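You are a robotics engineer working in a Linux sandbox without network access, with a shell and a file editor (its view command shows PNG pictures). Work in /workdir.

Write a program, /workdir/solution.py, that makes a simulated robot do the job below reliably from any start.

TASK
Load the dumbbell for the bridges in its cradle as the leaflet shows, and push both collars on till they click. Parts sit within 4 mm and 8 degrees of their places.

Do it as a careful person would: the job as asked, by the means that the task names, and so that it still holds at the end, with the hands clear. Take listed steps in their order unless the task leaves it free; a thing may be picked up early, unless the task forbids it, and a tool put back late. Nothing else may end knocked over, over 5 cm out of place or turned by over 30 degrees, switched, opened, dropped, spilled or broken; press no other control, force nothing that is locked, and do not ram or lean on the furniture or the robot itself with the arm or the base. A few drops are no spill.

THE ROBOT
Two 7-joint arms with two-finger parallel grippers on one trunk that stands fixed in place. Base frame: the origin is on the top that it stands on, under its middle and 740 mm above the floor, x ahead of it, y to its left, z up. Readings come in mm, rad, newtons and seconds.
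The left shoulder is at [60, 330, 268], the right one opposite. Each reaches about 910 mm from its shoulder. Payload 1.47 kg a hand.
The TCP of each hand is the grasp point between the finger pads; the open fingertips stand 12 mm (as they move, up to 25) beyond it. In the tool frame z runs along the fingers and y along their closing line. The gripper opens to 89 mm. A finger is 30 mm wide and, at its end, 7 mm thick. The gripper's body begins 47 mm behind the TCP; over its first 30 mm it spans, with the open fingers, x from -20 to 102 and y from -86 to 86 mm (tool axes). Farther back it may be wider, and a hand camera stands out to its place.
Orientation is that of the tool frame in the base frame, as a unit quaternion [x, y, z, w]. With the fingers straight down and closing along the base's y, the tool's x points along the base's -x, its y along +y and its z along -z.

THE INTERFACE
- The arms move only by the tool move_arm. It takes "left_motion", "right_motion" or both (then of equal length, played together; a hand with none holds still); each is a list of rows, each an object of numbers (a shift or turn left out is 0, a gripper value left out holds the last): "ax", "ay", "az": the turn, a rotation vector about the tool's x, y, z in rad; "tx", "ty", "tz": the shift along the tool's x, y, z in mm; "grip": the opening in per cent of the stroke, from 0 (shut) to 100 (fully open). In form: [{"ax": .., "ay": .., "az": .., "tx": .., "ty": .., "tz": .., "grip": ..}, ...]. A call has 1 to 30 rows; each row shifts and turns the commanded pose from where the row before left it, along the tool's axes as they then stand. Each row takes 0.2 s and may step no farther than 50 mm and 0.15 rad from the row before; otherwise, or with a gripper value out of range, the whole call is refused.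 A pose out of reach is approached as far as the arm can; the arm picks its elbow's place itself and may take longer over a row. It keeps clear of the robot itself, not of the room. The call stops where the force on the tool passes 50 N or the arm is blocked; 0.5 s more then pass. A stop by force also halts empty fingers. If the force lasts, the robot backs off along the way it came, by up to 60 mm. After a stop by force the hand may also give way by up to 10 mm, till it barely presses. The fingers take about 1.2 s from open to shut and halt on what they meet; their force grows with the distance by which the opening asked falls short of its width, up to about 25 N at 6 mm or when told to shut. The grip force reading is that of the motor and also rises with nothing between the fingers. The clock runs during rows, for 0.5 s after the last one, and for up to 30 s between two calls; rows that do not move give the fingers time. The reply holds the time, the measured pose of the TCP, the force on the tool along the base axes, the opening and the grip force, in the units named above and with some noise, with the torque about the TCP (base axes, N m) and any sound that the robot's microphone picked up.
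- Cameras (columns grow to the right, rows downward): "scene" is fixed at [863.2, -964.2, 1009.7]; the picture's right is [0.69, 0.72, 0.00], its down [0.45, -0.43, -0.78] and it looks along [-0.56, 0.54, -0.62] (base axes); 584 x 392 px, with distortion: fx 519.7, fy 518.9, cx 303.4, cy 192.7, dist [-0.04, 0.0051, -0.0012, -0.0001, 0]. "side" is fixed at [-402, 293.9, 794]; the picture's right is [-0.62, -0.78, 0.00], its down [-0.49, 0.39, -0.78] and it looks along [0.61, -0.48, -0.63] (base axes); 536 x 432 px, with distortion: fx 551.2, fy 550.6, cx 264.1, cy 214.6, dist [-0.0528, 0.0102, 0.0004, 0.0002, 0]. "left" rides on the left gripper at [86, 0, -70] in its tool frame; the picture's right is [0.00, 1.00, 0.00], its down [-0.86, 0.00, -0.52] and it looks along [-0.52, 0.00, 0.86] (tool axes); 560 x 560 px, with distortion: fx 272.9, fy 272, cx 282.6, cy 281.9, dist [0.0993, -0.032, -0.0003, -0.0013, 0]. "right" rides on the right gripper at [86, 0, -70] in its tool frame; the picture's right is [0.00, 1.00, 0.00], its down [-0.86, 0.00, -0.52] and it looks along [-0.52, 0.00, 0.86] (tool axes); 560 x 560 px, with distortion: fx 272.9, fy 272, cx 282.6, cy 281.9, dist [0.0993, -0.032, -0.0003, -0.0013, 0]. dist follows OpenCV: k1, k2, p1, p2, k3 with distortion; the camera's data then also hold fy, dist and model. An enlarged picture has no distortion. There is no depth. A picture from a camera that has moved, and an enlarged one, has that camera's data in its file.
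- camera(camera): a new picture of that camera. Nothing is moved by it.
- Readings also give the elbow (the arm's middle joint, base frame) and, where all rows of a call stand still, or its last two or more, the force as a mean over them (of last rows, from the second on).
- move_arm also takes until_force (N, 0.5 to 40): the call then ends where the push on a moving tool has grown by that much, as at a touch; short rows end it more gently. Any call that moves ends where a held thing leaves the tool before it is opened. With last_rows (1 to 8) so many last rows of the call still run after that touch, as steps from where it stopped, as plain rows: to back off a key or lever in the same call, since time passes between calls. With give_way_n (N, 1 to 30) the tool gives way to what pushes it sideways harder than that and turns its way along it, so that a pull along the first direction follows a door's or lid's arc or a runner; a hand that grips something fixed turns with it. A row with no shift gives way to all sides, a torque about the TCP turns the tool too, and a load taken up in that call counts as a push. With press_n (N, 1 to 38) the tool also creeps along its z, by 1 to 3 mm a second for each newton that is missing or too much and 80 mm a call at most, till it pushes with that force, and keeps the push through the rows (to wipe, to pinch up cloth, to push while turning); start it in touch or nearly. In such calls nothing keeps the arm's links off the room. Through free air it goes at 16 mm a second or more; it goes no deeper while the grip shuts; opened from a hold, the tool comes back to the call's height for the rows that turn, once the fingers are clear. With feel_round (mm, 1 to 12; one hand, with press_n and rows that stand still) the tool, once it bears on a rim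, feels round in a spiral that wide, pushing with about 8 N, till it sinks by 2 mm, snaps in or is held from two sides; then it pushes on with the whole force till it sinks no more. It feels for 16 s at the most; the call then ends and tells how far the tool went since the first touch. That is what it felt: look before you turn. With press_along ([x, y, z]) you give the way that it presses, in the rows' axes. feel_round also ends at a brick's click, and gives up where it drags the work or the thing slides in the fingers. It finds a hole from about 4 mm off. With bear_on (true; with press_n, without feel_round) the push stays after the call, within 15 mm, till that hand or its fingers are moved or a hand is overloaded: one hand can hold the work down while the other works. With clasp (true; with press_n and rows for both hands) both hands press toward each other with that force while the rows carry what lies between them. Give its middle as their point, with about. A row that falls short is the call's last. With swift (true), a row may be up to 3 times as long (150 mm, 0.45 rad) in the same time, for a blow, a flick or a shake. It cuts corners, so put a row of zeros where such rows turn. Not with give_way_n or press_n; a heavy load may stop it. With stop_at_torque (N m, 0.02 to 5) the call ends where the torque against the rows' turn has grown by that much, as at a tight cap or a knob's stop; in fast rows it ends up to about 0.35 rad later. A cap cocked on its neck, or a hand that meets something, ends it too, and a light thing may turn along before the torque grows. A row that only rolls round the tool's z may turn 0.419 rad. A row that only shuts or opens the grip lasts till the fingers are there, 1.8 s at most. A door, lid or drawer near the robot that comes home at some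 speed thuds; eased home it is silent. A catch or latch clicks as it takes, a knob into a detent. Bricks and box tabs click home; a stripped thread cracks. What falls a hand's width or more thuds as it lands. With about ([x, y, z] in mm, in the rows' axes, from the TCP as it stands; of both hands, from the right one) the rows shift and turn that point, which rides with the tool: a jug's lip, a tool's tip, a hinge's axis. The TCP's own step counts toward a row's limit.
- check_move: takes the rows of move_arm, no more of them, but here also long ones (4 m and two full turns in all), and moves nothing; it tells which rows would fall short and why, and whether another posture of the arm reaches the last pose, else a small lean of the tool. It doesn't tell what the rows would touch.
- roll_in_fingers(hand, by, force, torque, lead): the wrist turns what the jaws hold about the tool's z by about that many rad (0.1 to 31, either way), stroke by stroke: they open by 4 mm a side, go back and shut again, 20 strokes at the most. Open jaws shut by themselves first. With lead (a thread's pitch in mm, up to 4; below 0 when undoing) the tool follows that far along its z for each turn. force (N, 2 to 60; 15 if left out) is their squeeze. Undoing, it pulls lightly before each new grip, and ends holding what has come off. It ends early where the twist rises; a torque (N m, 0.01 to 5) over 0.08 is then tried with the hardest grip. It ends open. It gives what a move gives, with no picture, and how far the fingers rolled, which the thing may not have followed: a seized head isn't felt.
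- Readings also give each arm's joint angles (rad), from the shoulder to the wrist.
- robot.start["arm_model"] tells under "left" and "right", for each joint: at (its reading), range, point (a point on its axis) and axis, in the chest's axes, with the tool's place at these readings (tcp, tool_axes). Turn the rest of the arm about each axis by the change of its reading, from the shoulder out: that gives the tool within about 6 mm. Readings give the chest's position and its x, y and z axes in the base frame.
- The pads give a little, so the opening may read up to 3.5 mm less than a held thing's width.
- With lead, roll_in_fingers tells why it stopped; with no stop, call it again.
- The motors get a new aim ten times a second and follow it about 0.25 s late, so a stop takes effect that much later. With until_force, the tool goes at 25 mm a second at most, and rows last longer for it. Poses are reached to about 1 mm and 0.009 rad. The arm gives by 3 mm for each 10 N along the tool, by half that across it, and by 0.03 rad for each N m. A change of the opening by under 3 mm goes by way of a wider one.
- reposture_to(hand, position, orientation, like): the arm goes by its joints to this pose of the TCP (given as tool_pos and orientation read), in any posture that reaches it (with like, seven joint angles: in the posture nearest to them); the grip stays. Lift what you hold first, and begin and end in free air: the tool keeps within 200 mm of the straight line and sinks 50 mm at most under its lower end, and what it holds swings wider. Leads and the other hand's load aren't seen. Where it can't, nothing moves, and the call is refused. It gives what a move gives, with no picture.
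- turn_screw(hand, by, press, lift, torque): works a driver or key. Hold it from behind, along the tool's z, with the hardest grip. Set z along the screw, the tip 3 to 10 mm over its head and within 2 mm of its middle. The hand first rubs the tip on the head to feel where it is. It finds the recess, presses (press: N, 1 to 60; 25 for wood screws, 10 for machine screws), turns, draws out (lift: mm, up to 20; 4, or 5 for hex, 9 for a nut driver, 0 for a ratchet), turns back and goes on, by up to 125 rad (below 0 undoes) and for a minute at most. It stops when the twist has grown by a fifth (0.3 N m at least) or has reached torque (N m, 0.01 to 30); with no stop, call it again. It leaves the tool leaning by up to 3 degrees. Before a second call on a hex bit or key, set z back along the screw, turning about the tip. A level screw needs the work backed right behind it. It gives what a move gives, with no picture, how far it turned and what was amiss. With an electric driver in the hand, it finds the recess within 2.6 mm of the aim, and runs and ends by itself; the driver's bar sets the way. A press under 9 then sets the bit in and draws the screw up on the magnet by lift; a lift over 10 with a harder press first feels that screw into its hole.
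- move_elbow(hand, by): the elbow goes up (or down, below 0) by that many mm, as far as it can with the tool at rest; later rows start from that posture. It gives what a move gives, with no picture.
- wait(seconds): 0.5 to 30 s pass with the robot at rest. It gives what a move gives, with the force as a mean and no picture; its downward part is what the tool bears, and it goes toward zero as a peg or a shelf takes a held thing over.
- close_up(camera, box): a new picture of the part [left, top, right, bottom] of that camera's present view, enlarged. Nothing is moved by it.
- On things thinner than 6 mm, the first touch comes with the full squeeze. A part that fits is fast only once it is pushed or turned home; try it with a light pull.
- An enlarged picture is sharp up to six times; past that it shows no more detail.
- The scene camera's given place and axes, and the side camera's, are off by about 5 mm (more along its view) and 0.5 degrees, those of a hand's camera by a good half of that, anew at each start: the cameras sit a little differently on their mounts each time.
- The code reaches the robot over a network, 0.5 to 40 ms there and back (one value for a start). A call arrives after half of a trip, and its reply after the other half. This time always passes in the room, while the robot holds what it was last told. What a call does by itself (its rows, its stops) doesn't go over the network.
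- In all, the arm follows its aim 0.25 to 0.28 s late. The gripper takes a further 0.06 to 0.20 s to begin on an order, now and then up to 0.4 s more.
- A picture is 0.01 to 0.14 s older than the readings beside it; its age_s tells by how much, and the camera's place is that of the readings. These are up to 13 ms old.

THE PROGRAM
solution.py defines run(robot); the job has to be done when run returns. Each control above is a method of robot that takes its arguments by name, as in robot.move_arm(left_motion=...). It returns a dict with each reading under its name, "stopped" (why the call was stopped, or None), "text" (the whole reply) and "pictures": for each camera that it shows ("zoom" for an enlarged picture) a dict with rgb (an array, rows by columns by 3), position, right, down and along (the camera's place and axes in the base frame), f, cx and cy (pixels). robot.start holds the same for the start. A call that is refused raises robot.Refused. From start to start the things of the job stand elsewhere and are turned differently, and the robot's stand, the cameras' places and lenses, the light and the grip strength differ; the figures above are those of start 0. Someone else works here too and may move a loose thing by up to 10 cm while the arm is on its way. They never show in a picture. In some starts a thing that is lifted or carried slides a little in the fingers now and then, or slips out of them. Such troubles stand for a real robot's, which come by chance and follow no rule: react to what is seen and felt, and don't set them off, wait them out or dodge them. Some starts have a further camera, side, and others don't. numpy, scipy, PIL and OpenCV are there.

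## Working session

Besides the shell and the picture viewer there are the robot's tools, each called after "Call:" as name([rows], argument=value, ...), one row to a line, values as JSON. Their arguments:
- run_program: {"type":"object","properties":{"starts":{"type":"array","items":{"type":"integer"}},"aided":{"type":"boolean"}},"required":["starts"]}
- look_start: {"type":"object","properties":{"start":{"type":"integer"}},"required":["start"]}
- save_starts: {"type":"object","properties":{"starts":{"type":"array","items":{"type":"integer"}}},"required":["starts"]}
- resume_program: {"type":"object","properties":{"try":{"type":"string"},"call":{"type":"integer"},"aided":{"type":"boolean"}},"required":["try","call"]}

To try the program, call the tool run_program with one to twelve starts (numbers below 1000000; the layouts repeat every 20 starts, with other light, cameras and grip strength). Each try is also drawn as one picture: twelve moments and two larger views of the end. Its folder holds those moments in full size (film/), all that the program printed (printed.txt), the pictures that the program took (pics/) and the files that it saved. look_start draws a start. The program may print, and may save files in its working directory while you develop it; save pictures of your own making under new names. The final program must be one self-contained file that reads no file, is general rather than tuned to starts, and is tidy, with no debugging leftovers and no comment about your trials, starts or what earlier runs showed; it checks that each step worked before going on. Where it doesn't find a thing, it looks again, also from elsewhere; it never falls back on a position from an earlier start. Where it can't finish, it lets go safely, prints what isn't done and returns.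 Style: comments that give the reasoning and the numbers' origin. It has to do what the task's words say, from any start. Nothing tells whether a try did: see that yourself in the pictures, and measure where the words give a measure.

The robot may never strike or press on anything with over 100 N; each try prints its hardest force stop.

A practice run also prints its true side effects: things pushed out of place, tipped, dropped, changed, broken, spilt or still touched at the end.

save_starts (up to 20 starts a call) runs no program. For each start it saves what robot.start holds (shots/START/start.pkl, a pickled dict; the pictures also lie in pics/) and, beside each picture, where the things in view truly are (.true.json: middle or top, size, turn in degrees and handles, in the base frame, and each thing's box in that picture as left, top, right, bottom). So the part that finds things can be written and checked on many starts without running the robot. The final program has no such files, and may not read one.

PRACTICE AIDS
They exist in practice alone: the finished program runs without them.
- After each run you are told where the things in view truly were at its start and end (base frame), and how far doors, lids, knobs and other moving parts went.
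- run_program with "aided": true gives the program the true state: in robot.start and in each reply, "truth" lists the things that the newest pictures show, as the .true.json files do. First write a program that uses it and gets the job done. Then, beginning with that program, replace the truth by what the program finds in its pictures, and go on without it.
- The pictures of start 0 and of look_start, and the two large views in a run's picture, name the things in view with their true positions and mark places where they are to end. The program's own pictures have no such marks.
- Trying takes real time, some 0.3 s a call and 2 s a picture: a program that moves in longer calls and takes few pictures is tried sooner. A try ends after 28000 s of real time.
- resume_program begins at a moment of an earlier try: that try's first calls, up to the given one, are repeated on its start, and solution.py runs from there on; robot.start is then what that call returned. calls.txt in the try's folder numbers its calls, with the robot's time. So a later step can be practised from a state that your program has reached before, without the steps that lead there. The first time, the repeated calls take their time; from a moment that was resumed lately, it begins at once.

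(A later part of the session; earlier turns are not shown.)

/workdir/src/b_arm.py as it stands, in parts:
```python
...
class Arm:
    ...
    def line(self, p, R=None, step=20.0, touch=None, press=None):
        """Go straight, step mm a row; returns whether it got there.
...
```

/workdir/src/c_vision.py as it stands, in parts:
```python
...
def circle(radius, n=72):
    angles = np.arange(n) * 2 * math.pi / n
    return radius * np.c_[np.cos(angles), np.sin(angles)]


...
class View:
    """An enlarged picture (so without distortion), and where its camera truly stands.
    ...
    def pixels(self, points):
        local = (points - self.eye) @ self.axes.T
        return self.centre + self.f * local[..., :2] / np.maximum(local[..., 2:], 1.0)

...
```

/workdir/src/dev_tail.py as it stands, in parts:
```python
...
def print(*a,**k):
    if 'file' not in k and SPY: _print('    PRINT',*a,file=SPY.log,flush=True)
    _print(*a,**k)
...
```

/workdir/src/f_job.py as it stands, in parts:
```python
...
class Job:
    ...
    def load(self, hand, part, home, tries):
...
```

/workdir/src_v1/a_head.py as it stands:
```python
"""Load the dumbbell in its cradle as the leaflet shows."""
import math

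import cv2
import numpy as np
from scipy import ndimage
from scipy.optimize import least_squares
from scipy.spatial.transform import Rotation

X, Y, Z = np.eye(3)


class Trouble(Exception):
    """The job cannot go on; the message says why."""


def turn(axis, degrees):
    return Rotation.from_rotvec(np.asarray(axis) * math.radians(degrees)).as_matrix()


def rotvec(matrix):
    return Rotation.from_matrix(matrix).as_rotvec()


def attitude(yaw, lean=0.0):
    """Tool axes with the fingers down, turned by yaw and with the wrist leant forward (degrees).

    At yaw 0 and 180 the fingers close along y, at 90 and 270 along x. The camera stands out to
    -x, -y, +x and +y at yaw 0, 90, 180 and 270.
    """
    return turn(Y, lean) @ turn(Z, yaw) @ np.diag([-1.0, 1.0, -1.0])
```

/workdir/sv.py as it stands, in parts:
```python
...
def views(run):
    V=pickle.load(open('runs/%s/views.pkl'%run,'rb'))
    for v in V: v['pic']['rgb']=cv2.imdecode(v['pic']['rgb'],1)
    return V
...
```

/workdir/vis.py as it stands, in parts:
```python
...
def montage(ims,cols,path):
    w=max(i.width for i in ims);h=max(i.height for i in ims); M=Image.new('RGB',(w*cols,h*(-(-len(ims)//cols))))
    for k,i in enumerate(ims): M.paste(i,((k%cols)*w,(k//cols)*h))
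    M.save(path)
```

View /workdir/start0/pics/000_scene.png

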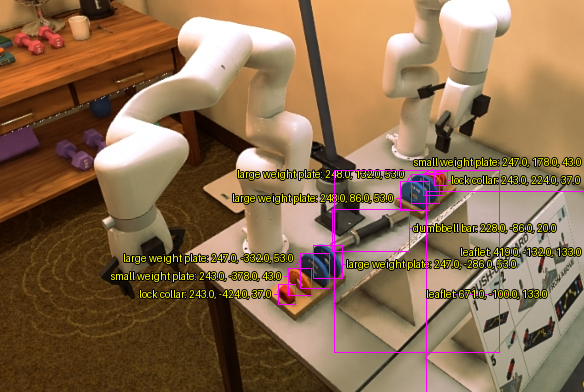

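```bash
cd /workdir; cat src/dev_drop.py src/dev_log.py src/dev_tail.py res.py sh.py sv.py; ls runs | tail -30; ls shots; ls shots/3 shots/3/pics; python -c "
import json
d=json.load(open('shots/3/pics/000_scene.true.json'))
print(json.dumps(d)[:2500])"
```

```text
# dev only: practise the recovery by letting parts fall on purpose
_take,_carry=Hand.take,Hand.carry
RNG=None; ARMED={}
def take(self,p,width):
    global RNG
    if RNG is None: RNG=np.random.default_rng(int(abs(SPY.start['pictures']['left']['rgb'].astype(int).sum()))%100000)
    _take(self,p,width)
    again=ARMED.get('last')==(self.name,width) and ARMED.get('fell')
    ARMED.update(last=(self.name,width),fell=False,d=(8+200*RNG.random()**1.5) if RNG.random()<(0.05 if again or width>70 else 0.55) else 1e9)
def carry(self,width,p,R=None):
    p0,R0=self.aim; n=np.linalg.norm(np.array(p)-p0)
    if n>ARMED.get('d',1e9):
        t=ARMED['d']/n; ARMED.update(d=1e9,fell=True)
        self.line(p0+t*(p-p0),between(R0,R0 if R is None else R,t),step=5)
        self.open_to(self.width+5); self.feel(); self.open_to(0)
        print('DROP',self.name,width,'at',self.p.round(),[(t['name'].split()[0],*map(int,t['centre']),int(t['yaw']),t['tilt']) for t in SPY.truth if 'leaf' not in t['name'] and (t['tilt'] not in (89,90,91) or t['centre'][2] not in (37,43,53,60,61,62))],file=SPY.log)
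        self.check_hold(width)
    ARMED['d']=ARMED.get('d',1e9)-n
    _carry(self,width,p,R)
Hand.take,Hand.carry=take,carry

np.set_printoptions(precision=2, suppress=True, linewidth=200)
import pickle
class Spy:
    """dev only: logs calls"""
    def __init__(s,robot,verbose=True):
        s.r=robot; s.start=robot.start; s.Refused=robot.Refused; s.n=0; s.verbose=verbose; s.truth=robot.start.get('truth')
        s.link=Linkage(ARM_MODEL['left'],[0,0,268]) if 'arm_model' not in robot.start else Linkage(robot.start['arm_model']['left'],robot.start['chest position'])
        s.maxW=0; s.log=open('log.txt','w')
    def __getattr__(s,name):
        f=getattr(s.r,name)
        def g(**kw):
            s.n+=1
            try: r=f(**kw)
            except s.Refused as e:
                print(s.n,name,'REFUSED',e,file=s.log,flush=True); raise
            if 'truth' in r:
                old={} if not s.truth else {(t['name'],tuple(t['centre'])) for t in s.truth}
                ch=[(t['name'].split()[0],*map(int,t['centre']),int(t['yaw']),t['tilt']) for t in r['truth'] if (t['name'],tuple(t['centre'])) not in old]
                s.truth=r['truth']
                if ch and name not in('camera','close_up'): print('      changed',ch,file=s.log,flush=True)
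            if name in('camera','close_up'):
                s.pic=dict(r['pictures'].get('zoom',{}))
                print(s.n,name,kw,file=s.log,flush=True)
            elif 'left_tool_pos' in r:
                W=s.link.forward(np.array(r['left_joint angles']))[2]; s.maxW=max(s.maxW,W)
                h=kw.get('hand') or ('left' if 'left_motion' in kw else 'right' if 'right_motion' in kw else getattr(s,'h','left')); s.h=h
                extra=[l for l in r['text'].split('\n') if not l.startswith(('left_','right_','time','chest','left joints','right joints','stopped','head pan'))]
                print(s.n,'%.0fs'%r['time'],name[:4],h[0],r[h+'_tool_pos'],'F',r[h+'_ft_force'],'M',r[h+'_moment'],'w',r[h+'_width'],'q',np.array(r[h+'_joint angles']),'W%d'%W,(r['stopped'] or '').replace('the force on the tool changed by as much as was asked','UNTIL')[:110],extra or '',file=s.log,flush=True)
            else: print(s.n,name,r['text'][:300],file=s.log,flush=True)
            return r
        return g
    def say(s,*a): print('   ',*a,file=s.log,flush=True)
    def T(s,only=None):
        s.camera(camera='scene')
        s.say('T',[(t['name'].split()[0],*map(int,t['centre']),int(t['yaw']),t['tilt']) for t in s.truth or [] if t['name']!='leaflet' and t['centre'][0]<200 or (only and only in t['name'])])

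_run, _fit, _look = run, fit, Hand.look
SPY=None; VIEWS=[]
def fit(views, shape, shade, p, R, *a, **k):
    import inspect
    out=_fit(views, shape, shade, p, R, *a, **k)
    who=inspect.stack()[1].function
    near=sorted(SPY.truth or [],key=lambda t:np.linalg.norm(np.array(t['centre'])-out[0]))[:1]
    SPY.say('FIT',who,'v%d'%(len(VIEWS)-1),out[0],'moved',out[0]-p,'axis',out[1][:,1],'share %.2f'%out[2],[(t['name'].split()[0],t['centre'],t['yaw'],t['tilt']) for t in near])
    for v in VIEWS[-len(views):]: v.update(who=who,p0=p,R0=R,p=out[0],R=out[1],shape=shape)
    return out
def look(self,*a,**k):
    v=_look(self,*a,**k); VIEWS.append(dict(pic=SPY.pic,mount=self.mount,tp=self.p,tR=self.R,hand=self.name,n=SPY.n,truth=SPY.truth,gain=self.gain)); return v
Hand.look=look
_bih=Job.bar_in_hand
def bih(hand,held):
    out=_bih(hand,held); SPY.say('BARHELD',held,out,out is not None and hand.where(out),[t['centre'] for t in SPY.truth or [] if 'bar' in t['name']]); return out
Job.bar_in_hand=staticmethod(bih)
_print=print
def print(*a,**k):
    if 'file' not in k and SPY: _print('    PRINT',*a,file=SPY.log,flush=True)
    _print(*a,**k)
_stock=Station.add_rack
def add_rack(self,side,stock):
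    SPY.say('STOCK',[(q.name,p.round().tolist()) for q,p in stock]); _stock(self,side,stock)
Station.add_rack=add_rack
def run(robot):
    global SPY
    SPY=Spy(robot)
    try: _run(SPY)
    finally:
        for v in VIEWS: v['pic']['rgb']=cv2.imencode('.jpg',v['pic']['rgb'],[1,96])[1]
        pickle.dump(VIEWS,open('views.pkl','wb')); print('calls',SPY.n,'maxW %.0f'%SPY.maxW)
# python res.py RUN body.py : dev build that resumes with the calibration of RUN and runs body(job, spy)
import sys,pickle,subprocess,numpy as np
from scipy.spatial.transform import Rotation
V=pickle.load(open('runs/%s/views.pkl'%sys.argv[1],'rb'))
mount={};gain={};poses=[]
for v in V:
    mount[v['hand']]=list(map(float,v['mount']))
    if np.ndim(v['gain']): gain[v['hand']]=list(map(float,v['gain']))
    if v.get('who')=='calibrate': poses.append((v['p'],v['R']))
origin=np.mean([p for p,_ in poses],axis=0).tolist(); axes=Rotation.from_matrix([R for _,R in poses]).mean().as_matrix().tolist()
open('tmp/res_tail.py','w').write('''
STATE=%r
def setup(job,done):
    """done: (left count, right count) of parts gone from the racks; all but 'lost' are loaded"""
    st=job.station
    for h,(gone,loaded) in zip(job.hands,done):
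        items=[(q,st.place(x,h.side*y,q.height)) for q,x,y in((LARGE,123,186),(LARGE,123,232),(SMALL,121,278),(COLLAR,118.5,324))]
        _stock(st,h.side,items); st.stock=[i for i in st.stock if not any(i is j for j in items[:gone])]
        st.loaded+=[(q,st.on_axis(h,home)) for q,home in STEPS[:loaded]]
def _run(spy):
    r=spy.r
    start=dict(r.wait(seconds=0.5)); start['arm_model']=ARM_MODEL
    start['pictures']={n:r.camera(camera=n)['pictures'][n] for n in ('left','right')}
    spy.start=start
    job=Job(spy); job.station=Station(np.array(STATE['origin']),np.array(STATE['axes']),[h.linkage.shoulder for h in job.hands])
    for h in job.hands:
        h.mount=np.array(STATE['mount'].get(h.name,[0]*6)); h.gain=np.array(STATE['gain'].get(h.name,[1,1,1.]))
    try: body(job,spy)
    except (Trouble,Again,spy.Refused) as why: print('Not done:',repr(why))
'''%dict(origin=origin,axes=axes,mount=mount,gain=gain)+open(sys.argv[2]).read())
subprocess.run(['./mk.sh','tmp/res_tail.py'])
print(origin)
import sys,re
# compact log view: python sh.py run [from] [to]
f='runs/%s/log.txt'%sys.argv[1]; a=int(sys.argv[2]) if len(sys.argv)>2 else 0; b=int(sys.argv[3]) if len(sys.argv)>3 else 10**6
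n=0
for l in open(f):
    m=re.match(r'(\d+) ',l)
    if m: n=int(m.group(1))
    if not a<=n<=b or re.match(r'\d+ (camera|close_up)',l): continue
    l=re.sub(r' q \[[^\]]*\]','',l.rstrip()); l=re.sub(r'; the commanded pose.*?(?=\[|$)',' ',l); l=re.sub(r"\[.head pan[^]]*\].\]","",l); l=l.replace("stopped in row","row").replace(', ',',')
    print(l[:330])
# python sv.py RUN [who|indices...] : draw saved views with the fitted outline
exec(open('src/a_head.py').read()+open('src/c_vision.py').read()+open('src/d_hand.py').read().split('class Hand')[0])
exec(open('tv1.py').read().split("if __name__")[0].split('\n',1)[1])
def views(run):
    V=pickle.load(open('runs/%s/views.pkl'%run,'rb'))
    for v in V: v['pic']['rgb']=cv2.imdecode(v['pic']['rgb'],1)
    return V
if __name__=='__main__':
    V=views(sys.argv[1]); sel=sys.argv[2:]; ims=[]
    for i,v in enumerate(V):
        if str(i) in sel or v.get('who') in sel:
            w=View(v['pic'],v['mount'],v.get('gain',1.0)); im=draw(w,v['shape'],v['p'],v['R']) if 'who' in v else Image.fromarray(v['pic']['rgb'])
            ImageDraw.Draw(im).text((4,4),'%d %s'%(i,v.get('who')),fill=(255,255,0)); ims.append(im)
    n=len(ims); ims=[i.resize((560,560) if n<=6 else (400,400)) for i in ims]; montage(ims,min(n,3) if n<=6 else 4,'tmp/a.png')
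023_start14
024_start14
025_start7
026_start7
027_start0
028_start7
029_start101
029_start104
030_start3
031_start3
032_start3
033_start200
033_start202
033_start203
033_start205
033_start206
033_start207
033_start208
033_start209
033_start210
033_start211
033_start212
033_start213
034_start212
035_start300
035_start301
035_start304
035_start305
035_start308
035_start317
0
1
10
11
12
13
14
15
16
17
18
19
2
3
4
5
6
7
8
9
shots/3:
pics
start.pkl

shots/3/pics:
000_left.json
000_left.png
000_left.true.json
000_right.json
000_right.png
000_right.true.json
000_scene.json
000_scene.png
000_scene.true.json
000_side.json
000_side.png
000_side.true.json
{"time_s": 0.0, "things": [{"name": "dumbbell bar", "centre": [248.0, -156.0, 20.0], "size": [41.0, 41.0, 260.0], "yaw": -164.0, "tilt": 90, "foot_top_z": [0.0, 41.0], "box": [297, 273, 419, 304]}, {"name": "large weight plate", "centre": [248.0, 36.0, 53.0], "size": [96.0, 96.0, 11.0], "yaw": 180.0, "tilt": 90, "foot_top_z": [2.0, 103.0], "box": [445, 262, 463, 310]}, {"name": "large weight plate", "centre": [248.0, 82.0, 53.0], "size": [96.0, 96.0, 11.0], "yaw": 180.0, "tilt": 90, "foot_top_z": [2.0, 103.0], "box": [467, 263, 486, 311]}, {"name": "small weight plate", "centre": [247.0, 128.0, 43.0], "size": [76.0, 76.0, 9.0], "yaw": 180.0, "tilt": 90, "foot_top_z": [3.0, 83.0], "box": [490, 272, 507, 310]}, {"name": "large weight plate", "centre": [247.0, -336.0, 53.0], "size": [96.0, 96.0, 11.0], "yaw": 180.0, "tilt": 90, "foot_top_z": [2.0, 103.0], "box": [266, 250, 278, 296]}, {"name": "large weight plate", "centre": [247.0, -382.0, 53.0], "size": [96.0, 96.0, 11.0], "yaw": 180.0, "tilt": 90, "foot_top_z": [2.0, 103.0], "box": [243, 249, 257, 295]}, {"name": "small weight plate", "centre": [243.0, -428.0, 43.0], "size": [76.0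, 76.0, 9.0], "yaw": 0.0, "tilt": 90, "foot_top_z": [3.0, 83.0], "box": [223, 254, 236, 290]}, {"name": "lock collar", "centre": [243.0, 174.0, 37.0], "size": [44.0, 44.0, 20.0], "yaw": 180.0, "tilt": 90, "foot_top_z": [13.0, 61.0], "box": [510, 281, 528, 304]}, {"name": "lock collar", "centre": [243.0, -474.0, 37.0], "size": [44.0, 44.0, 20.0], "yaw": 0.0, "tilt": 90, "foot_top_z": [13.0, 61.0], "box": [201, 261, 216, 282]}, {"name": "leaflet", "centre": [416.0, -150.0, 133.0], "size": [420.0, 193.0, 265.0], "yaw": -90.0, "tilt": 0, "foot_top_z": [0.0, 265.0], "box": [225, 309, 526, 400]}, {"name": "leaflet", "centre": [671.0, -150.0, 133.0], "size": [420.0, 193.0, 265.0], "yaw": 90.0, "tilt": 0, "foot_top_z": [0.0, 265.0]}]}
```

```bash
cd /workdir; ls tmp | head -80; ls runs/001* runs/001*/pics runs/002*/pics 2>/dev/null | head -60; grep -E "DROP|PRINT|FIT locate" runs/035_start300/log.txt runs/035_start317/log.txt | cut -c1-330
```

```text
a.png
b.png
b1.py
baseline_029.py
m_left_0.png
m_left_1.png
m_right_0.png
m_right_1.png
m_scene_0.png
m_scene_1.png
m_side_0.png
m_side_1.png
mm.pkl
mounts.pkl
plan.py
q7.py
res_tail.py
truth.txt
x4.npy
runs/002_start1/pics:
000_left.json
000_left.png
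000_right.json
000_right.png
000_scene.json
000_scene.png
000_side.json
000_side.png
runs/035_start300/log.txt:    PRINT the bar: it slipped out of the fingers
runs/035_start300/log.txt:DROP left 30 at [199. -79.  48.] [('dumbbell', 199, -77, 20, -5, 90)]
runs/035_start300/log.txt:    PRINT the bar: it slipped out of the fingers
runs/035_start300/log.txt:DROP left 11.0 at [142.  44. 107.] [('large', 138, 44, 47, -177, 89)]
runs/035_start300/log.txt:DROP right 11.0 at [ 177. -244.  114.] [('large', 84, -244, 48, 0, 90)]
runs/035_start300/log.txt:    PRINT the right large plate at 81 mm: it slipped out of the fingers
runs/035_start300/log.txt:    FIT locate v32 [  83.03 -245.02   47.09] moved [-1.22 -0.51  0.09] axis [-0.01  1.    0.  ] share 0.78 [('large', [84.0, -244.0, 48.0], 0.0, 90)]
runs/035_start300/log.txt:    PRINT Stopped: the large plate lies where the fingers have no room. Not in place: the left large plate at 81 mm, the right large plate at 81 mm, the left small plate at 91 mm, the right small plate at 91 mm, the left collar at 106 mm, the right collar at 106 mm.
runs/035_start300/log.txt:    PRINT calls 216 maxW 377
runs/035_start317/log.txt:DROP left 11.0 at [248.  86. 110.] []
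runs/035_start317/log.txt:    PRINT the left large plate at 70 mm: it slid down to the fingertips
runs/035_start317/log.txt:    FIT locate v19 [247.97  86.49  52.02] moved [-0.84 -0.14 -0.98] axis [0. 1. 0.] share 0.78 [('large', [247.0, 87.0, 53.0], 180.0, 90)]
runs/035_start317/log.txt:DROP right 11.0 at [ 248. -285.  111.] []
runs/035_start317/log.txt:    PRINT the right large plate at 70 mm: it slid down to the fingertips
runs/035_start317/log.txt:    FIT locate v29 [ 242.96 -286.32   51.74] moved [ 0.09  0.69 -1.26] axis [-0.  1.  0.] share 0.75 [('large', [243.0, -287.0, 53.0], 0.0, 90)]
runs/035_start317/log.txt:DROP left 11.0 at [248. 132. 128.] []
runs/035_start317/log.txt:    PRINT the left large plate at 81 mm: it slipped out of the fingers
runs/035_start317/log.txt:    FIT locate v40 [247.04 132.07  52.7 ] moved [-0.26  0.85 -0.3 ] axis [0.01 1.   0.  ] share 0.82 [('large', [247.0, 132.0, 53.0], 180.0, 90)]
runs/035_start317/log.txt:DROP left 9.0 at [227.  45. 120.] [('small', 262, 42, 38, 177, 90)]
runs/035_start317/log.txt:    PRINT the left small plate at 91 mm: it slipped out of the fingers
runs/035_start317/log.txt:    FIT locate v49 [262.33  41.86  37.09] moved [-0.58 -0.9  -0.91] axis [ 0.05  1.   -0.  ] share 0.95 [('small', [262.0, 42.0, 38.0], 177.0, 90)]
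runs/035_start317/log.txt:    PRINT the left small plate at 91 mm: it slipped out of the fingers
runs/035_start317/log.txt:    FIT locate v55 [76.47 42.85 37.72] moved [-1.04 -0.38 -0.28] axis [0.   1.   0.01] share 0.84 [('small', [77.0, 43.0, 38.0], 0.0, 90)]
runs/035_start317/log.txt:    PRINT Stopped: the small plate lies where the fingers have no room. Not in place: the left small plate at 91 mm, the right small plate at 91 mm, the left collar at 106 mm, the right collar at 106 mm.
runs/035_start317/log.txt:    PRINT calls 359 maxW 416
```

```bash
cd /workdir; ls runs | head -30 | tr '\n' ' '; ls runs/001_start0 runs/001_start0/pics 2>/dev/null; ls pics; for r in runs/00[1-4]*; do echo $r $(ls $r/pics | wc -l); done; ls runs/035_start300 runs/035_start300/film
```

```text
002_start1 003_start1 004_start1 005_start3 006_start1 007_start1 008_start1 009_start0 009_start3 010_start2 010_start4 010_start5 010_start6 010_start7 010_start8 011_start3 012_start3 013_start0 013_start11 013_start12 013_start16 013_start17 013_start2 013_start3 013_start33 013_start4 013_start54 014_start1 015_start0 015_start10 runs/002_start1 8
runs/003_start1 28
runs/004_start1 74
runs/035_start300:
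calls.txt
film
film.png
log.txt
pics
printed.txt
solution.py
views.pkl

runs/035_start300/film:
00_0s.png
01_19s.png
02_41s.png
03_58s.png
04_84s.png
05_102s.png
06_130s.png
07_159s.png
08_199s.png
09_236s.png
10_293s.png
11_331s.png
```

```bash
cd /workdir; python sh.py 035_start300 190 220; python sh.py 035_start317 318 360
```

```text
190 285s move r [248.4,-332.1,97.5] F [-0.4,-0.2,0.5] M [0.03,-0.03,-0.04] w 10.7 W346
      changed [('large',248,-332,90,-179,90)]
191 288s move r [248.8,-332.2,134.0] F [-0.7,-0.2,-4.6] M [-0.01,-0.02,-0.02] w 10.7 W346
      changed [('large',248,-333,89,-179,90)]
192 289s wait r [248.7,-332.3,133.8] F [0.5,0.2,-5.2] M [-0.05,-0.02,-0.01] w 10.7 W346
    FIT part_in_hand v28 [ 248.8  -332.93   89.7 ] moved [ 0.39 -0.56  0.14] axis [ 0. -1.  0.] share 0.85 [('large',[248.0,-333.0,89.0],-179.0,90)]
    FIT part_in_hand v28 [ 248.76 -332.92   89.69] moved [ 9.97 -0.49 16.47] axis [ 0. -1.  0.] share 0.83 [('large',[248.0,-333.0,89.0],-179.0,90)]
      changed [('large',239,-246,89,-179,90)]
194 294s move r [239.4,-245.5,133.3] F [-0.1,0.0,-5.2] M [0.03,0.0,-0.02] w 10.7 W346
      changed [('large',167,-244,71,-180,90)]
195 297s move r [177.2,-243.7,114.2] F [0.4,-0.9,-4.9] M [0.02,-0.07,-0.01] w 10.7 W346
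      changed [('large',111,-244,48,0,90)]
196 298s move r [177.1,-243.8,114.1] F [0.7,0.1,-0.5] M [0.0,0.03,-0.02] w 15.9 W346
      changed [('large',84,-244,48,0,90)]
197 300s wait r [177.2,-243.8,114.1] F [0.3,0.5,0.0] M [-0.02,0.05,-0.02] w 15.9 W346
198 301s move r [177.2,-243.8,114.1] F [-0.8,0.6,0.8] M [0.02,0.0,0.01] w 0.3 W346
DROP right 11.0 at [ 177. -244.  114.] [('large',84,-244,48,0,90)]
    PRINT the right large plate at 81 mm: it slipped out of the fingers
199 302s move r [177.2,-243.8,114.1] F [-0.4,-0.1,-0.1] M [0.01,0.02,-0.03] w 9.9 W346
200 304s move r [213.5,-244.1,196.9] F [0.2,0.4,0.0] M [0.01,0.02,-0.03] w 9.9 W346
201 305s repo r [300.0,-350.1,260.0] F [0.0,0.7,-1.0] M [0.0,0.0,0.02] w 9.9 W346
202 306s wait r [299.9,-349.6,259.8] F [-0.1,0.0,-0.7] M [0.01,0.03,0.0] w 9.9 W346
204 309s repo r [234.0,-261.5,200.0] F [-0.6,0.1,1.3] M [-0.02,0.04,-0.02] w 9.9 W346
205 311s wait r [234.2,-261.6,200.1] F [0.4,0.2,-0.5] M [0.0,-0.02,0.02] w 9.9 W346
      changed [('leaflet',671,-100,133,90,0)]
207 313s repo r [268.5,-226.0,200.1] F [0.0,0.2,0.4] M [-0.01,0.0,-0.03] w 9.9 W346
208 315s wait r [268.6,-226.1,200.3] F [0.1,-0.6,0.1] M [0.02,-0.02,0.0] w 9.9 W346
210 317s repo r [233.7,-191.3,199.9] F [0.6,0.1,0.6] M [0.0,0.02,-0.03] w 9.9 W346
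211 318s wait r [233.9,-191.3,200.1] F [0.5,-0.4,0.0] M [-0.01,0.03,0.0] w 9.9 W346
    FIT locate v32 [  83.03 -245.02   47.09] moved [-1.22 -0.51  0.09] axis [-0.01  1.    0.  ] share 0.78 [('large',[84.0,-244.0,48.0],0.0,90)]
    PRINT Stopped: the large plate lies where the fingers have no room. Not in place: the left large plate at 81 mm,the right large plate at 81 mm,the left small plate at 91 mm,the right small plate at 91 mm,the left collar at 106 mm,the right collar at 106 mm.
213 329s move l [299.1,150.3,260.0] F [-0.5,0.6,1.2] M [0.0,-0.01,-0.03] w 42.0 W346
214 330s move l [299.1,150.3,260.0] F [0.3,0.9,0.1] M [0.0,0.04,-0.01] w 42.0 W346
215 330s move r [233.9,-191.3,200.0] F [0.9,-0.3,0.3] M [0.01,0.02,0.04] w 20.1 W346
216 331s move r [233.9,-191.3,200.0] F [-0.4,0.4,-0.6] M [-0.01,0.01,0.0] w 20.1 W346
    PRINT calls 216 maxW 377
319 491s repo l [294.6,37.2,199.8] F [0.1,-0.5,0.7] M [-0.01,-0.01,0.0] w 10.0 W376
320 492s wait l [294.6,37.1,199.8] F [0.4,-0.8,-0.3] M [0.01,0.02,-0.02] w 10.0 W376
322 495s repo l [259.9,71.9,199.6] F [0.4,-0.2,-0.2] M [0.0,0.01,0.01] w 10.0 W353
323 496s wait l [260.0,71.7,199.7] F [-0.2,0.2,0.1] M [-0.01,0.03,-0.03] w 10.0 W353
    FIT locate v49 [262.33  41.86  37.09] moved [-0.58 -0.9  -0.91] axis [ 0.05  1.   -0.  ] share 0.95 [('small',[262.0,42.0,38.0],177.0,90)]
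325 502s move l [259.9,71.7,199.6] F [1.1,1.3,0.6] M [0.02,0.01,0.01] w 29.9 W353
      changed [('leaflet',671,-100,133,90,0)]
326 505s repo l [278.3,41.2,154.4] F [0.2,0.0,0.0] M [-0.01,-0.03,-0.04] w 29.9 W371
327 506s wait l [278.2,41.4,154.5] F [0.1,0.5,0.9] M [-0.01,0.02,0.0] w 29.9 W371
    FIT confirm v50 [262.12  41.89  37.33] moved [-0.21  0.04  0.24] axis [ 0.05  1.   -0.  ] share 0.98 [('small',[262.0,42.0,38.0],177.0,90)]
329 507s move l [270.2,41.1,119.8] F [-0.6,0.3,0.2] M [-0.01,0.01,0.03] w 29.9 W361
330 508s move l [270.9,42.0,119.7] F [0.1,-0.1,0.4] M [0.01,-0.01,0.0] w 29.9 W362
331 508s move l [271.1,42.0,120.7] F [0.7,0.2,-0.3] M [-0.03,0.02,0.03] w 29.9 W362
332 511s move l [261.1,42.2,82.1] F [0.8,0.4,-0.1] M [0.02,-0.03,-0.01] w 29.9 W348
      changed [('small',261,42,37,178,89)]
333 512s move l [260.9,42.3,82.0] F [-0.4,-0.1,-0.2] M [0.03,0.03,0.01] w 8.9 W348
      changed [('small',263,42,74,177,90)]
334 515s move l [262.7,41.7,122.2] F [0.5,-0.3,-1.5] M [-0.03,-0.02,-0.02] w 8.9 W364
335 516s wait l [262.6,41.8,121.8] F [0.0,0.4,-3.4] M [0.03,-0.01,-0.01] w 8.9 W363
    FIT part_in_hand v51 [262.84  41.17  73.01] moved [-1.   -0.51 -4.12] axis [-0.05 -1.    0.  ] share 0.88 [('small',[263.0,42.0,74.0],177.0,90)]
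    FIT part_in_hand v51 [262.89  41.17  73.01] moved [ 6.72 -0.88 12.65] axis [-0.05 -1.    0.  ] share 0.84 [('small',[263.0,42.0,74.0],177.0,90)]
      changed [('small',262,42,78,177,90)]
337 517s move l [262.4,41.9,126.2] F [-1.1,-0.6,-2.6] M [0.02,-0.03,-0.01] w 8.9 W365
      changed [('small',240,46,78,180,90)]
338 519s move l [239.2,45.9,125.8] F [0.1,0.8,-2.8] M [-0.03,0.01,-0.02] w 8.9 W373
      changed [('small',78,43,38,0,90)]
339 524s move l [130.4,42.5,110.4] F [0.0,0.3,1.1] M [0.01,0.02,0.01] w 0.1 W380
    PRINT the left small plate at 91 mm: it slipped out of the fingers
      changed [('small',77,43,38,0,90)]
340 525s move l [130.4,42.6,110.3] F [0.0,-0.1,0.1] M [0.02,-0.01,0.02] w 10.1 W381
341 527s move l [157.7,43.8,195.9] F [0.0,0.6,0.1] M [-0.02,-0.01,-0.03] w 10.1 W416
342 529s repo l [228.7,97.0,228.0] F [0.0,0.7,-0.7] M [-0.01,-0.03,0.0] w 10.1 W348
343 530s repo l [300.2,151.0,260.2] F [0.1,0.0,0.5] M [-0.01,0.02,-0.05] w 10.1 W346
344 531s wait l [300.0,150.8,260.1] F [0.0,-0.5,-0.9] M [-0.01,-0.03,-0.01] w 10.1 W346
346 533s repo l [267.7,76.2,229.8] F [-0.2,-0.5,-0.3] M [0.01,0.01,0.0] w 10.1 W350
347 535s repo l [234.8,2.0,199.8] F [-0.7,0.0,-0.5] M [-0.01,-0.02,0.01] w 10.1 W374
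348 536s wait l [234.7,2.2,199.7] F [0.1,0.3,0.3] M [0.02,0.0,0.0] w 10.1 W374
      changed [('leaflet',671,-100,133,90,0)]
350 538s repo l [269.9,37.7,199.8] F [-0.8,-0.1,-0.4] M [0.01,0.0,-0.01] w 10.1 W370
351 540s wait l [269.8,37.5,199.8] F [-0.1,0.1,-0.6] M [0.01,0.02,-0.01] w 10.1 W370
353 542s repo l [235.0,72.2,199.9] F [0.3,-0.9,-0.2] M [0.03,-0.02,-0.04] w 10.1 W348
354 544s wait l [235.0,72.2,199.9] F [0.1,-0.4,-0.7] M [-0.04,0.01,0.01] w 10.1 W348
    FIT locate v55 [76.47 42.85 37.72] moved [-1.04 -0.38 -0.28] axis [0.   1.   0.01] share 0.84 [('small',[77.0,43.0,38.0],0.0,90)]
    PRINT Stopped: the small plate lies where the fingers have no room. Not in place: the left small plate at 91 mm,the right small plate at 91 mm,the left collar at 106 mm,the right collar at 106 mm.
356 551s move l [235.0,72.2,199.9] F [0.0,0.0,-1.1] M [-0.03,0.01,0.0] w 20.1 W348
357 552s move l [235.0,72.2,199.9] F [0.7,0.0,0.2] M [-0.04,0.01,-0.01] w 20.1 W348
358 553s move r [300.0,-349.3,260.1] F [1.3,-0.5,-0.2] M [0.03,0.01,0.01] w 42.3 W348
359 554s move r [300.0,-349.3,260.1] F [0.5,-0.2,0.1] M [0.01,0.02,0.0] w 42.3 W348
    PRINT calls 359 maxW 416
```

```bash
cd /workdir; python sv.py 035_start317 52 53 54 55; cp tmp/a.png tmp/b.png; python sv.py 035_start300 29 30 31 32
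```

```text
(no output)
```

View /workdir/tmp/b.png

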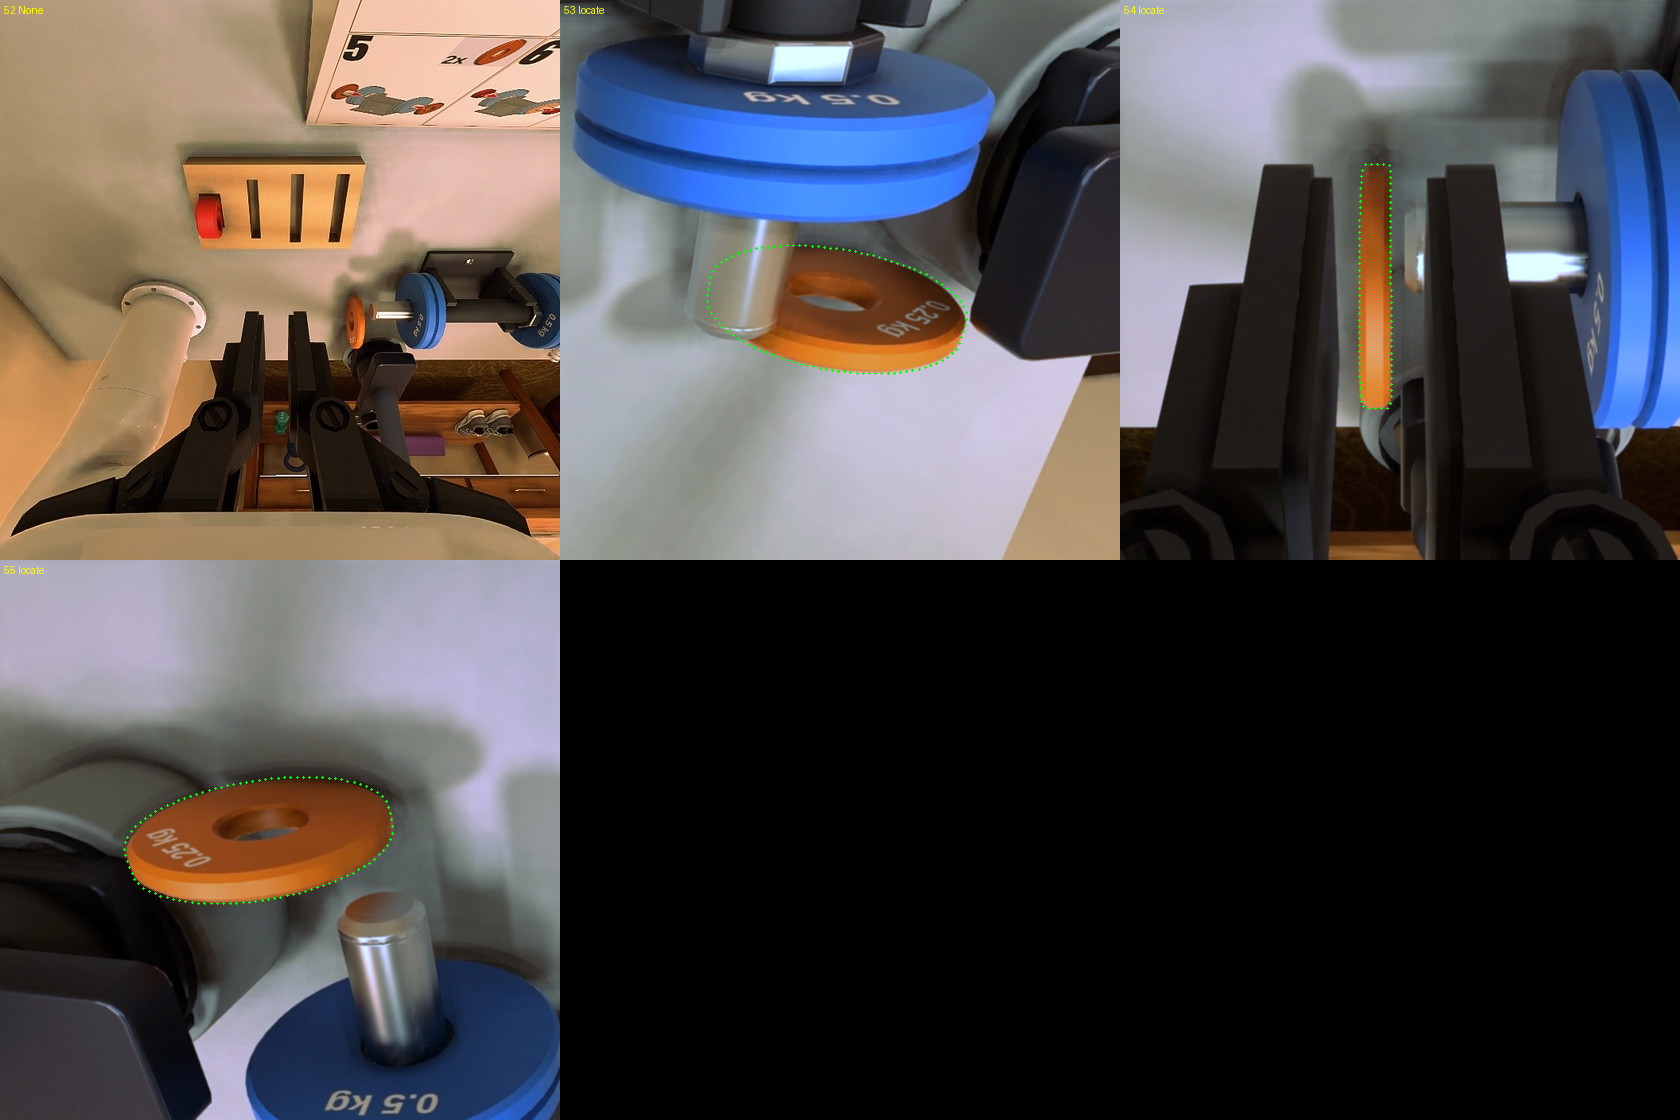

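View /workdir/tmp/a.png

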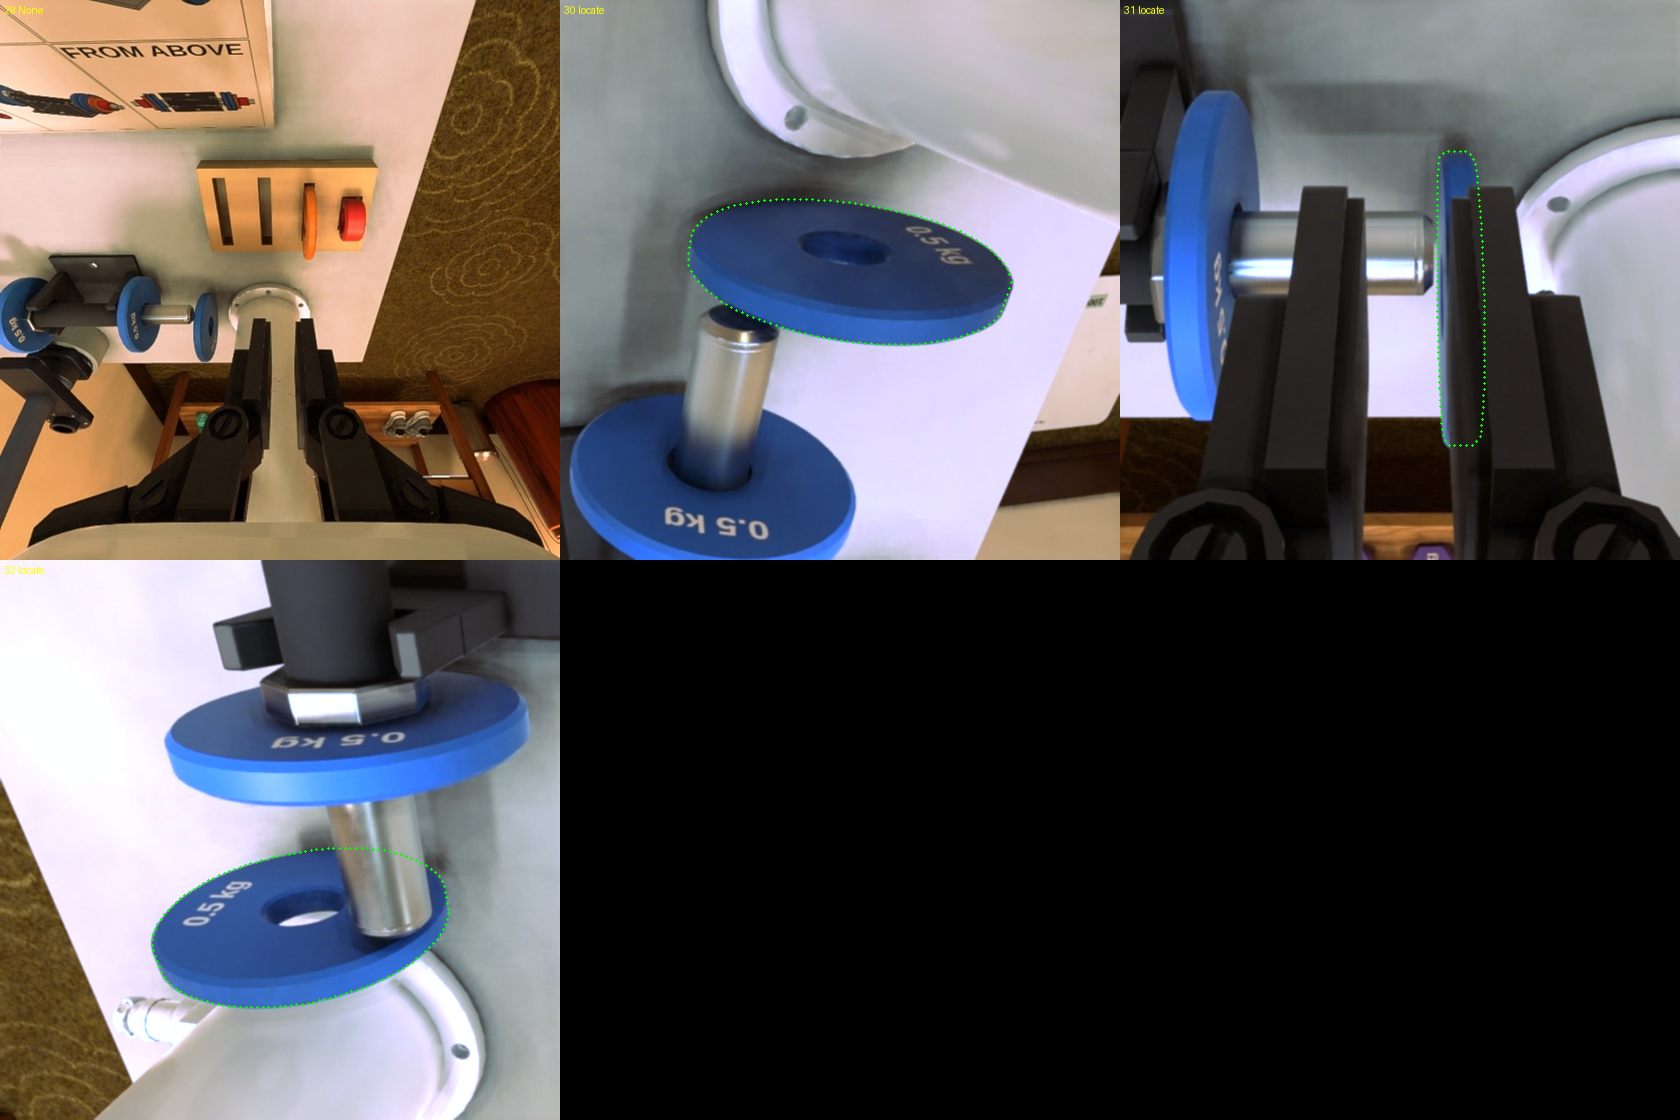

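```bash
cd /workdir; cat > tmp/mast.py <<'E'
exec(open('sv.py').read().split("if __name__")[0])
V=views('035_start317')
ims=[]
for i,v in enumerate(V):
    if v.get('who')=='find_cradle' or i in (52,53,55):
        w=View(v['pic'],v['mount']); im=Image.fromarray(v['pic']['rgb']).convert('RGB'); d=ImageDraw.Draw(im)
        lo,hi=np.array([-60,-50,0.]),np.array([78,50,115.])
        C=np.array([[x,y,z] for x in (lo[0],hi[0]) for y in (lo[1],hi[1]) for z in (lo[2],hi[2])])
        P=w.pixels(C)
        for a in range(8):
            for b in range(a):
                if bin(a^b).count('1')==1: d.line([*P[a],*P[b]],fill=(255,255,0))
        for z in (0,50):
            d.line([tuple(p) for p in w.pixels(np.c_[circle(55),np.full(72,z)])],fill=(0,255,255))
        print(i,im.size,w.eye)
        ims.append(im.resize((700,700)))
montage(ims,2,'tmp/a.png')
E
python tmp/mast.py
```

```text
Traceback (most recent call last):
  File "/workdir/tmp/mast.py", line 1, in <module>
    exec(open('sv.py').read().split("if __name__")[0])
    ~~~~^^^^^^^^^^^^^^^^^^^^^^^^^^^^^^^^^^^^^^^^^^^^^^
  File "<string>", line 3
    exec(open('tv1.py').read().split("
                                     ^
SyntaxError: unterminated string literal (detected at line 3)
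```

View /workdir/tmp/a.png

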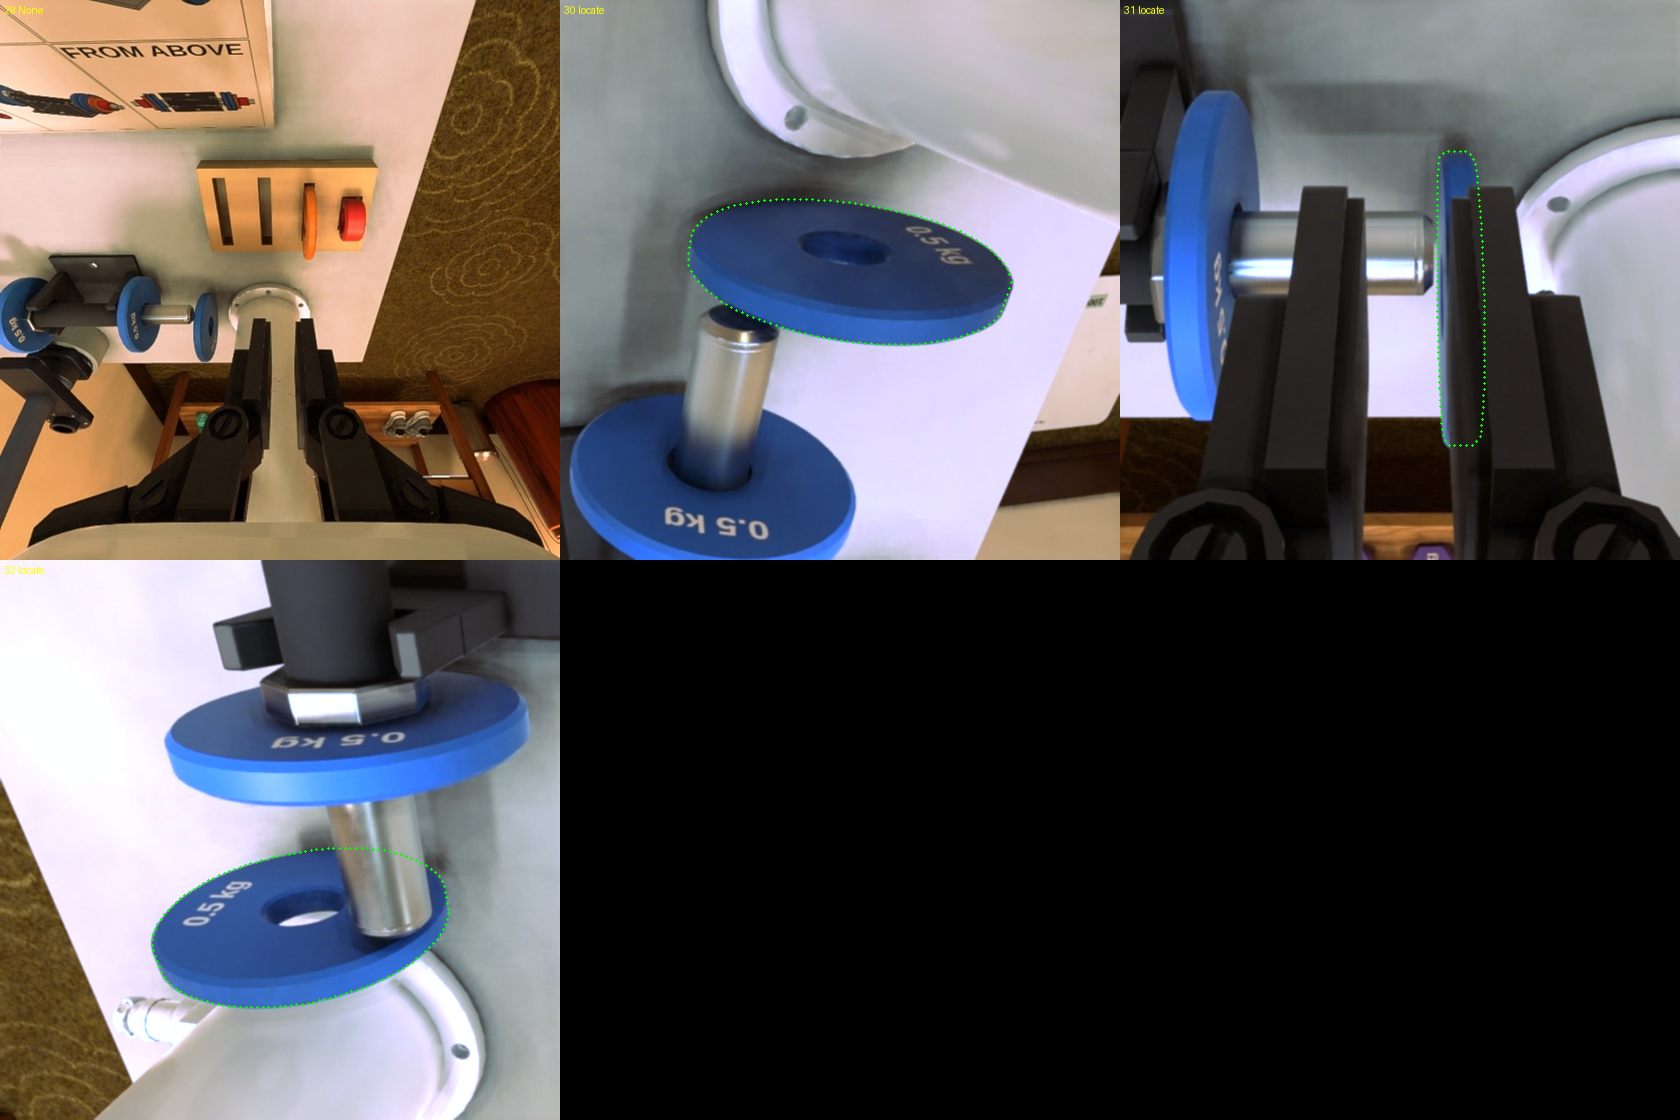

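```bash
cd /workdir; sed -i '1s/.*/import sys; sys.path.insert(0,"."); from sv import */' tmp/mast.py; sed -i 's/montage(ims,2/montage([i.resize((560,560)) for i in ims],2/' tmp/mast.py; python tmp/mast.py
```

```text
0 (560, 560) [327.3 -60.6 399.3]
52 (560, 560) [397.13 148.11 313.56]
53 (560, 560) [244.88 -84.49 268.56]
55 (560, 560) [249.5  158.39 267.7 ]
```

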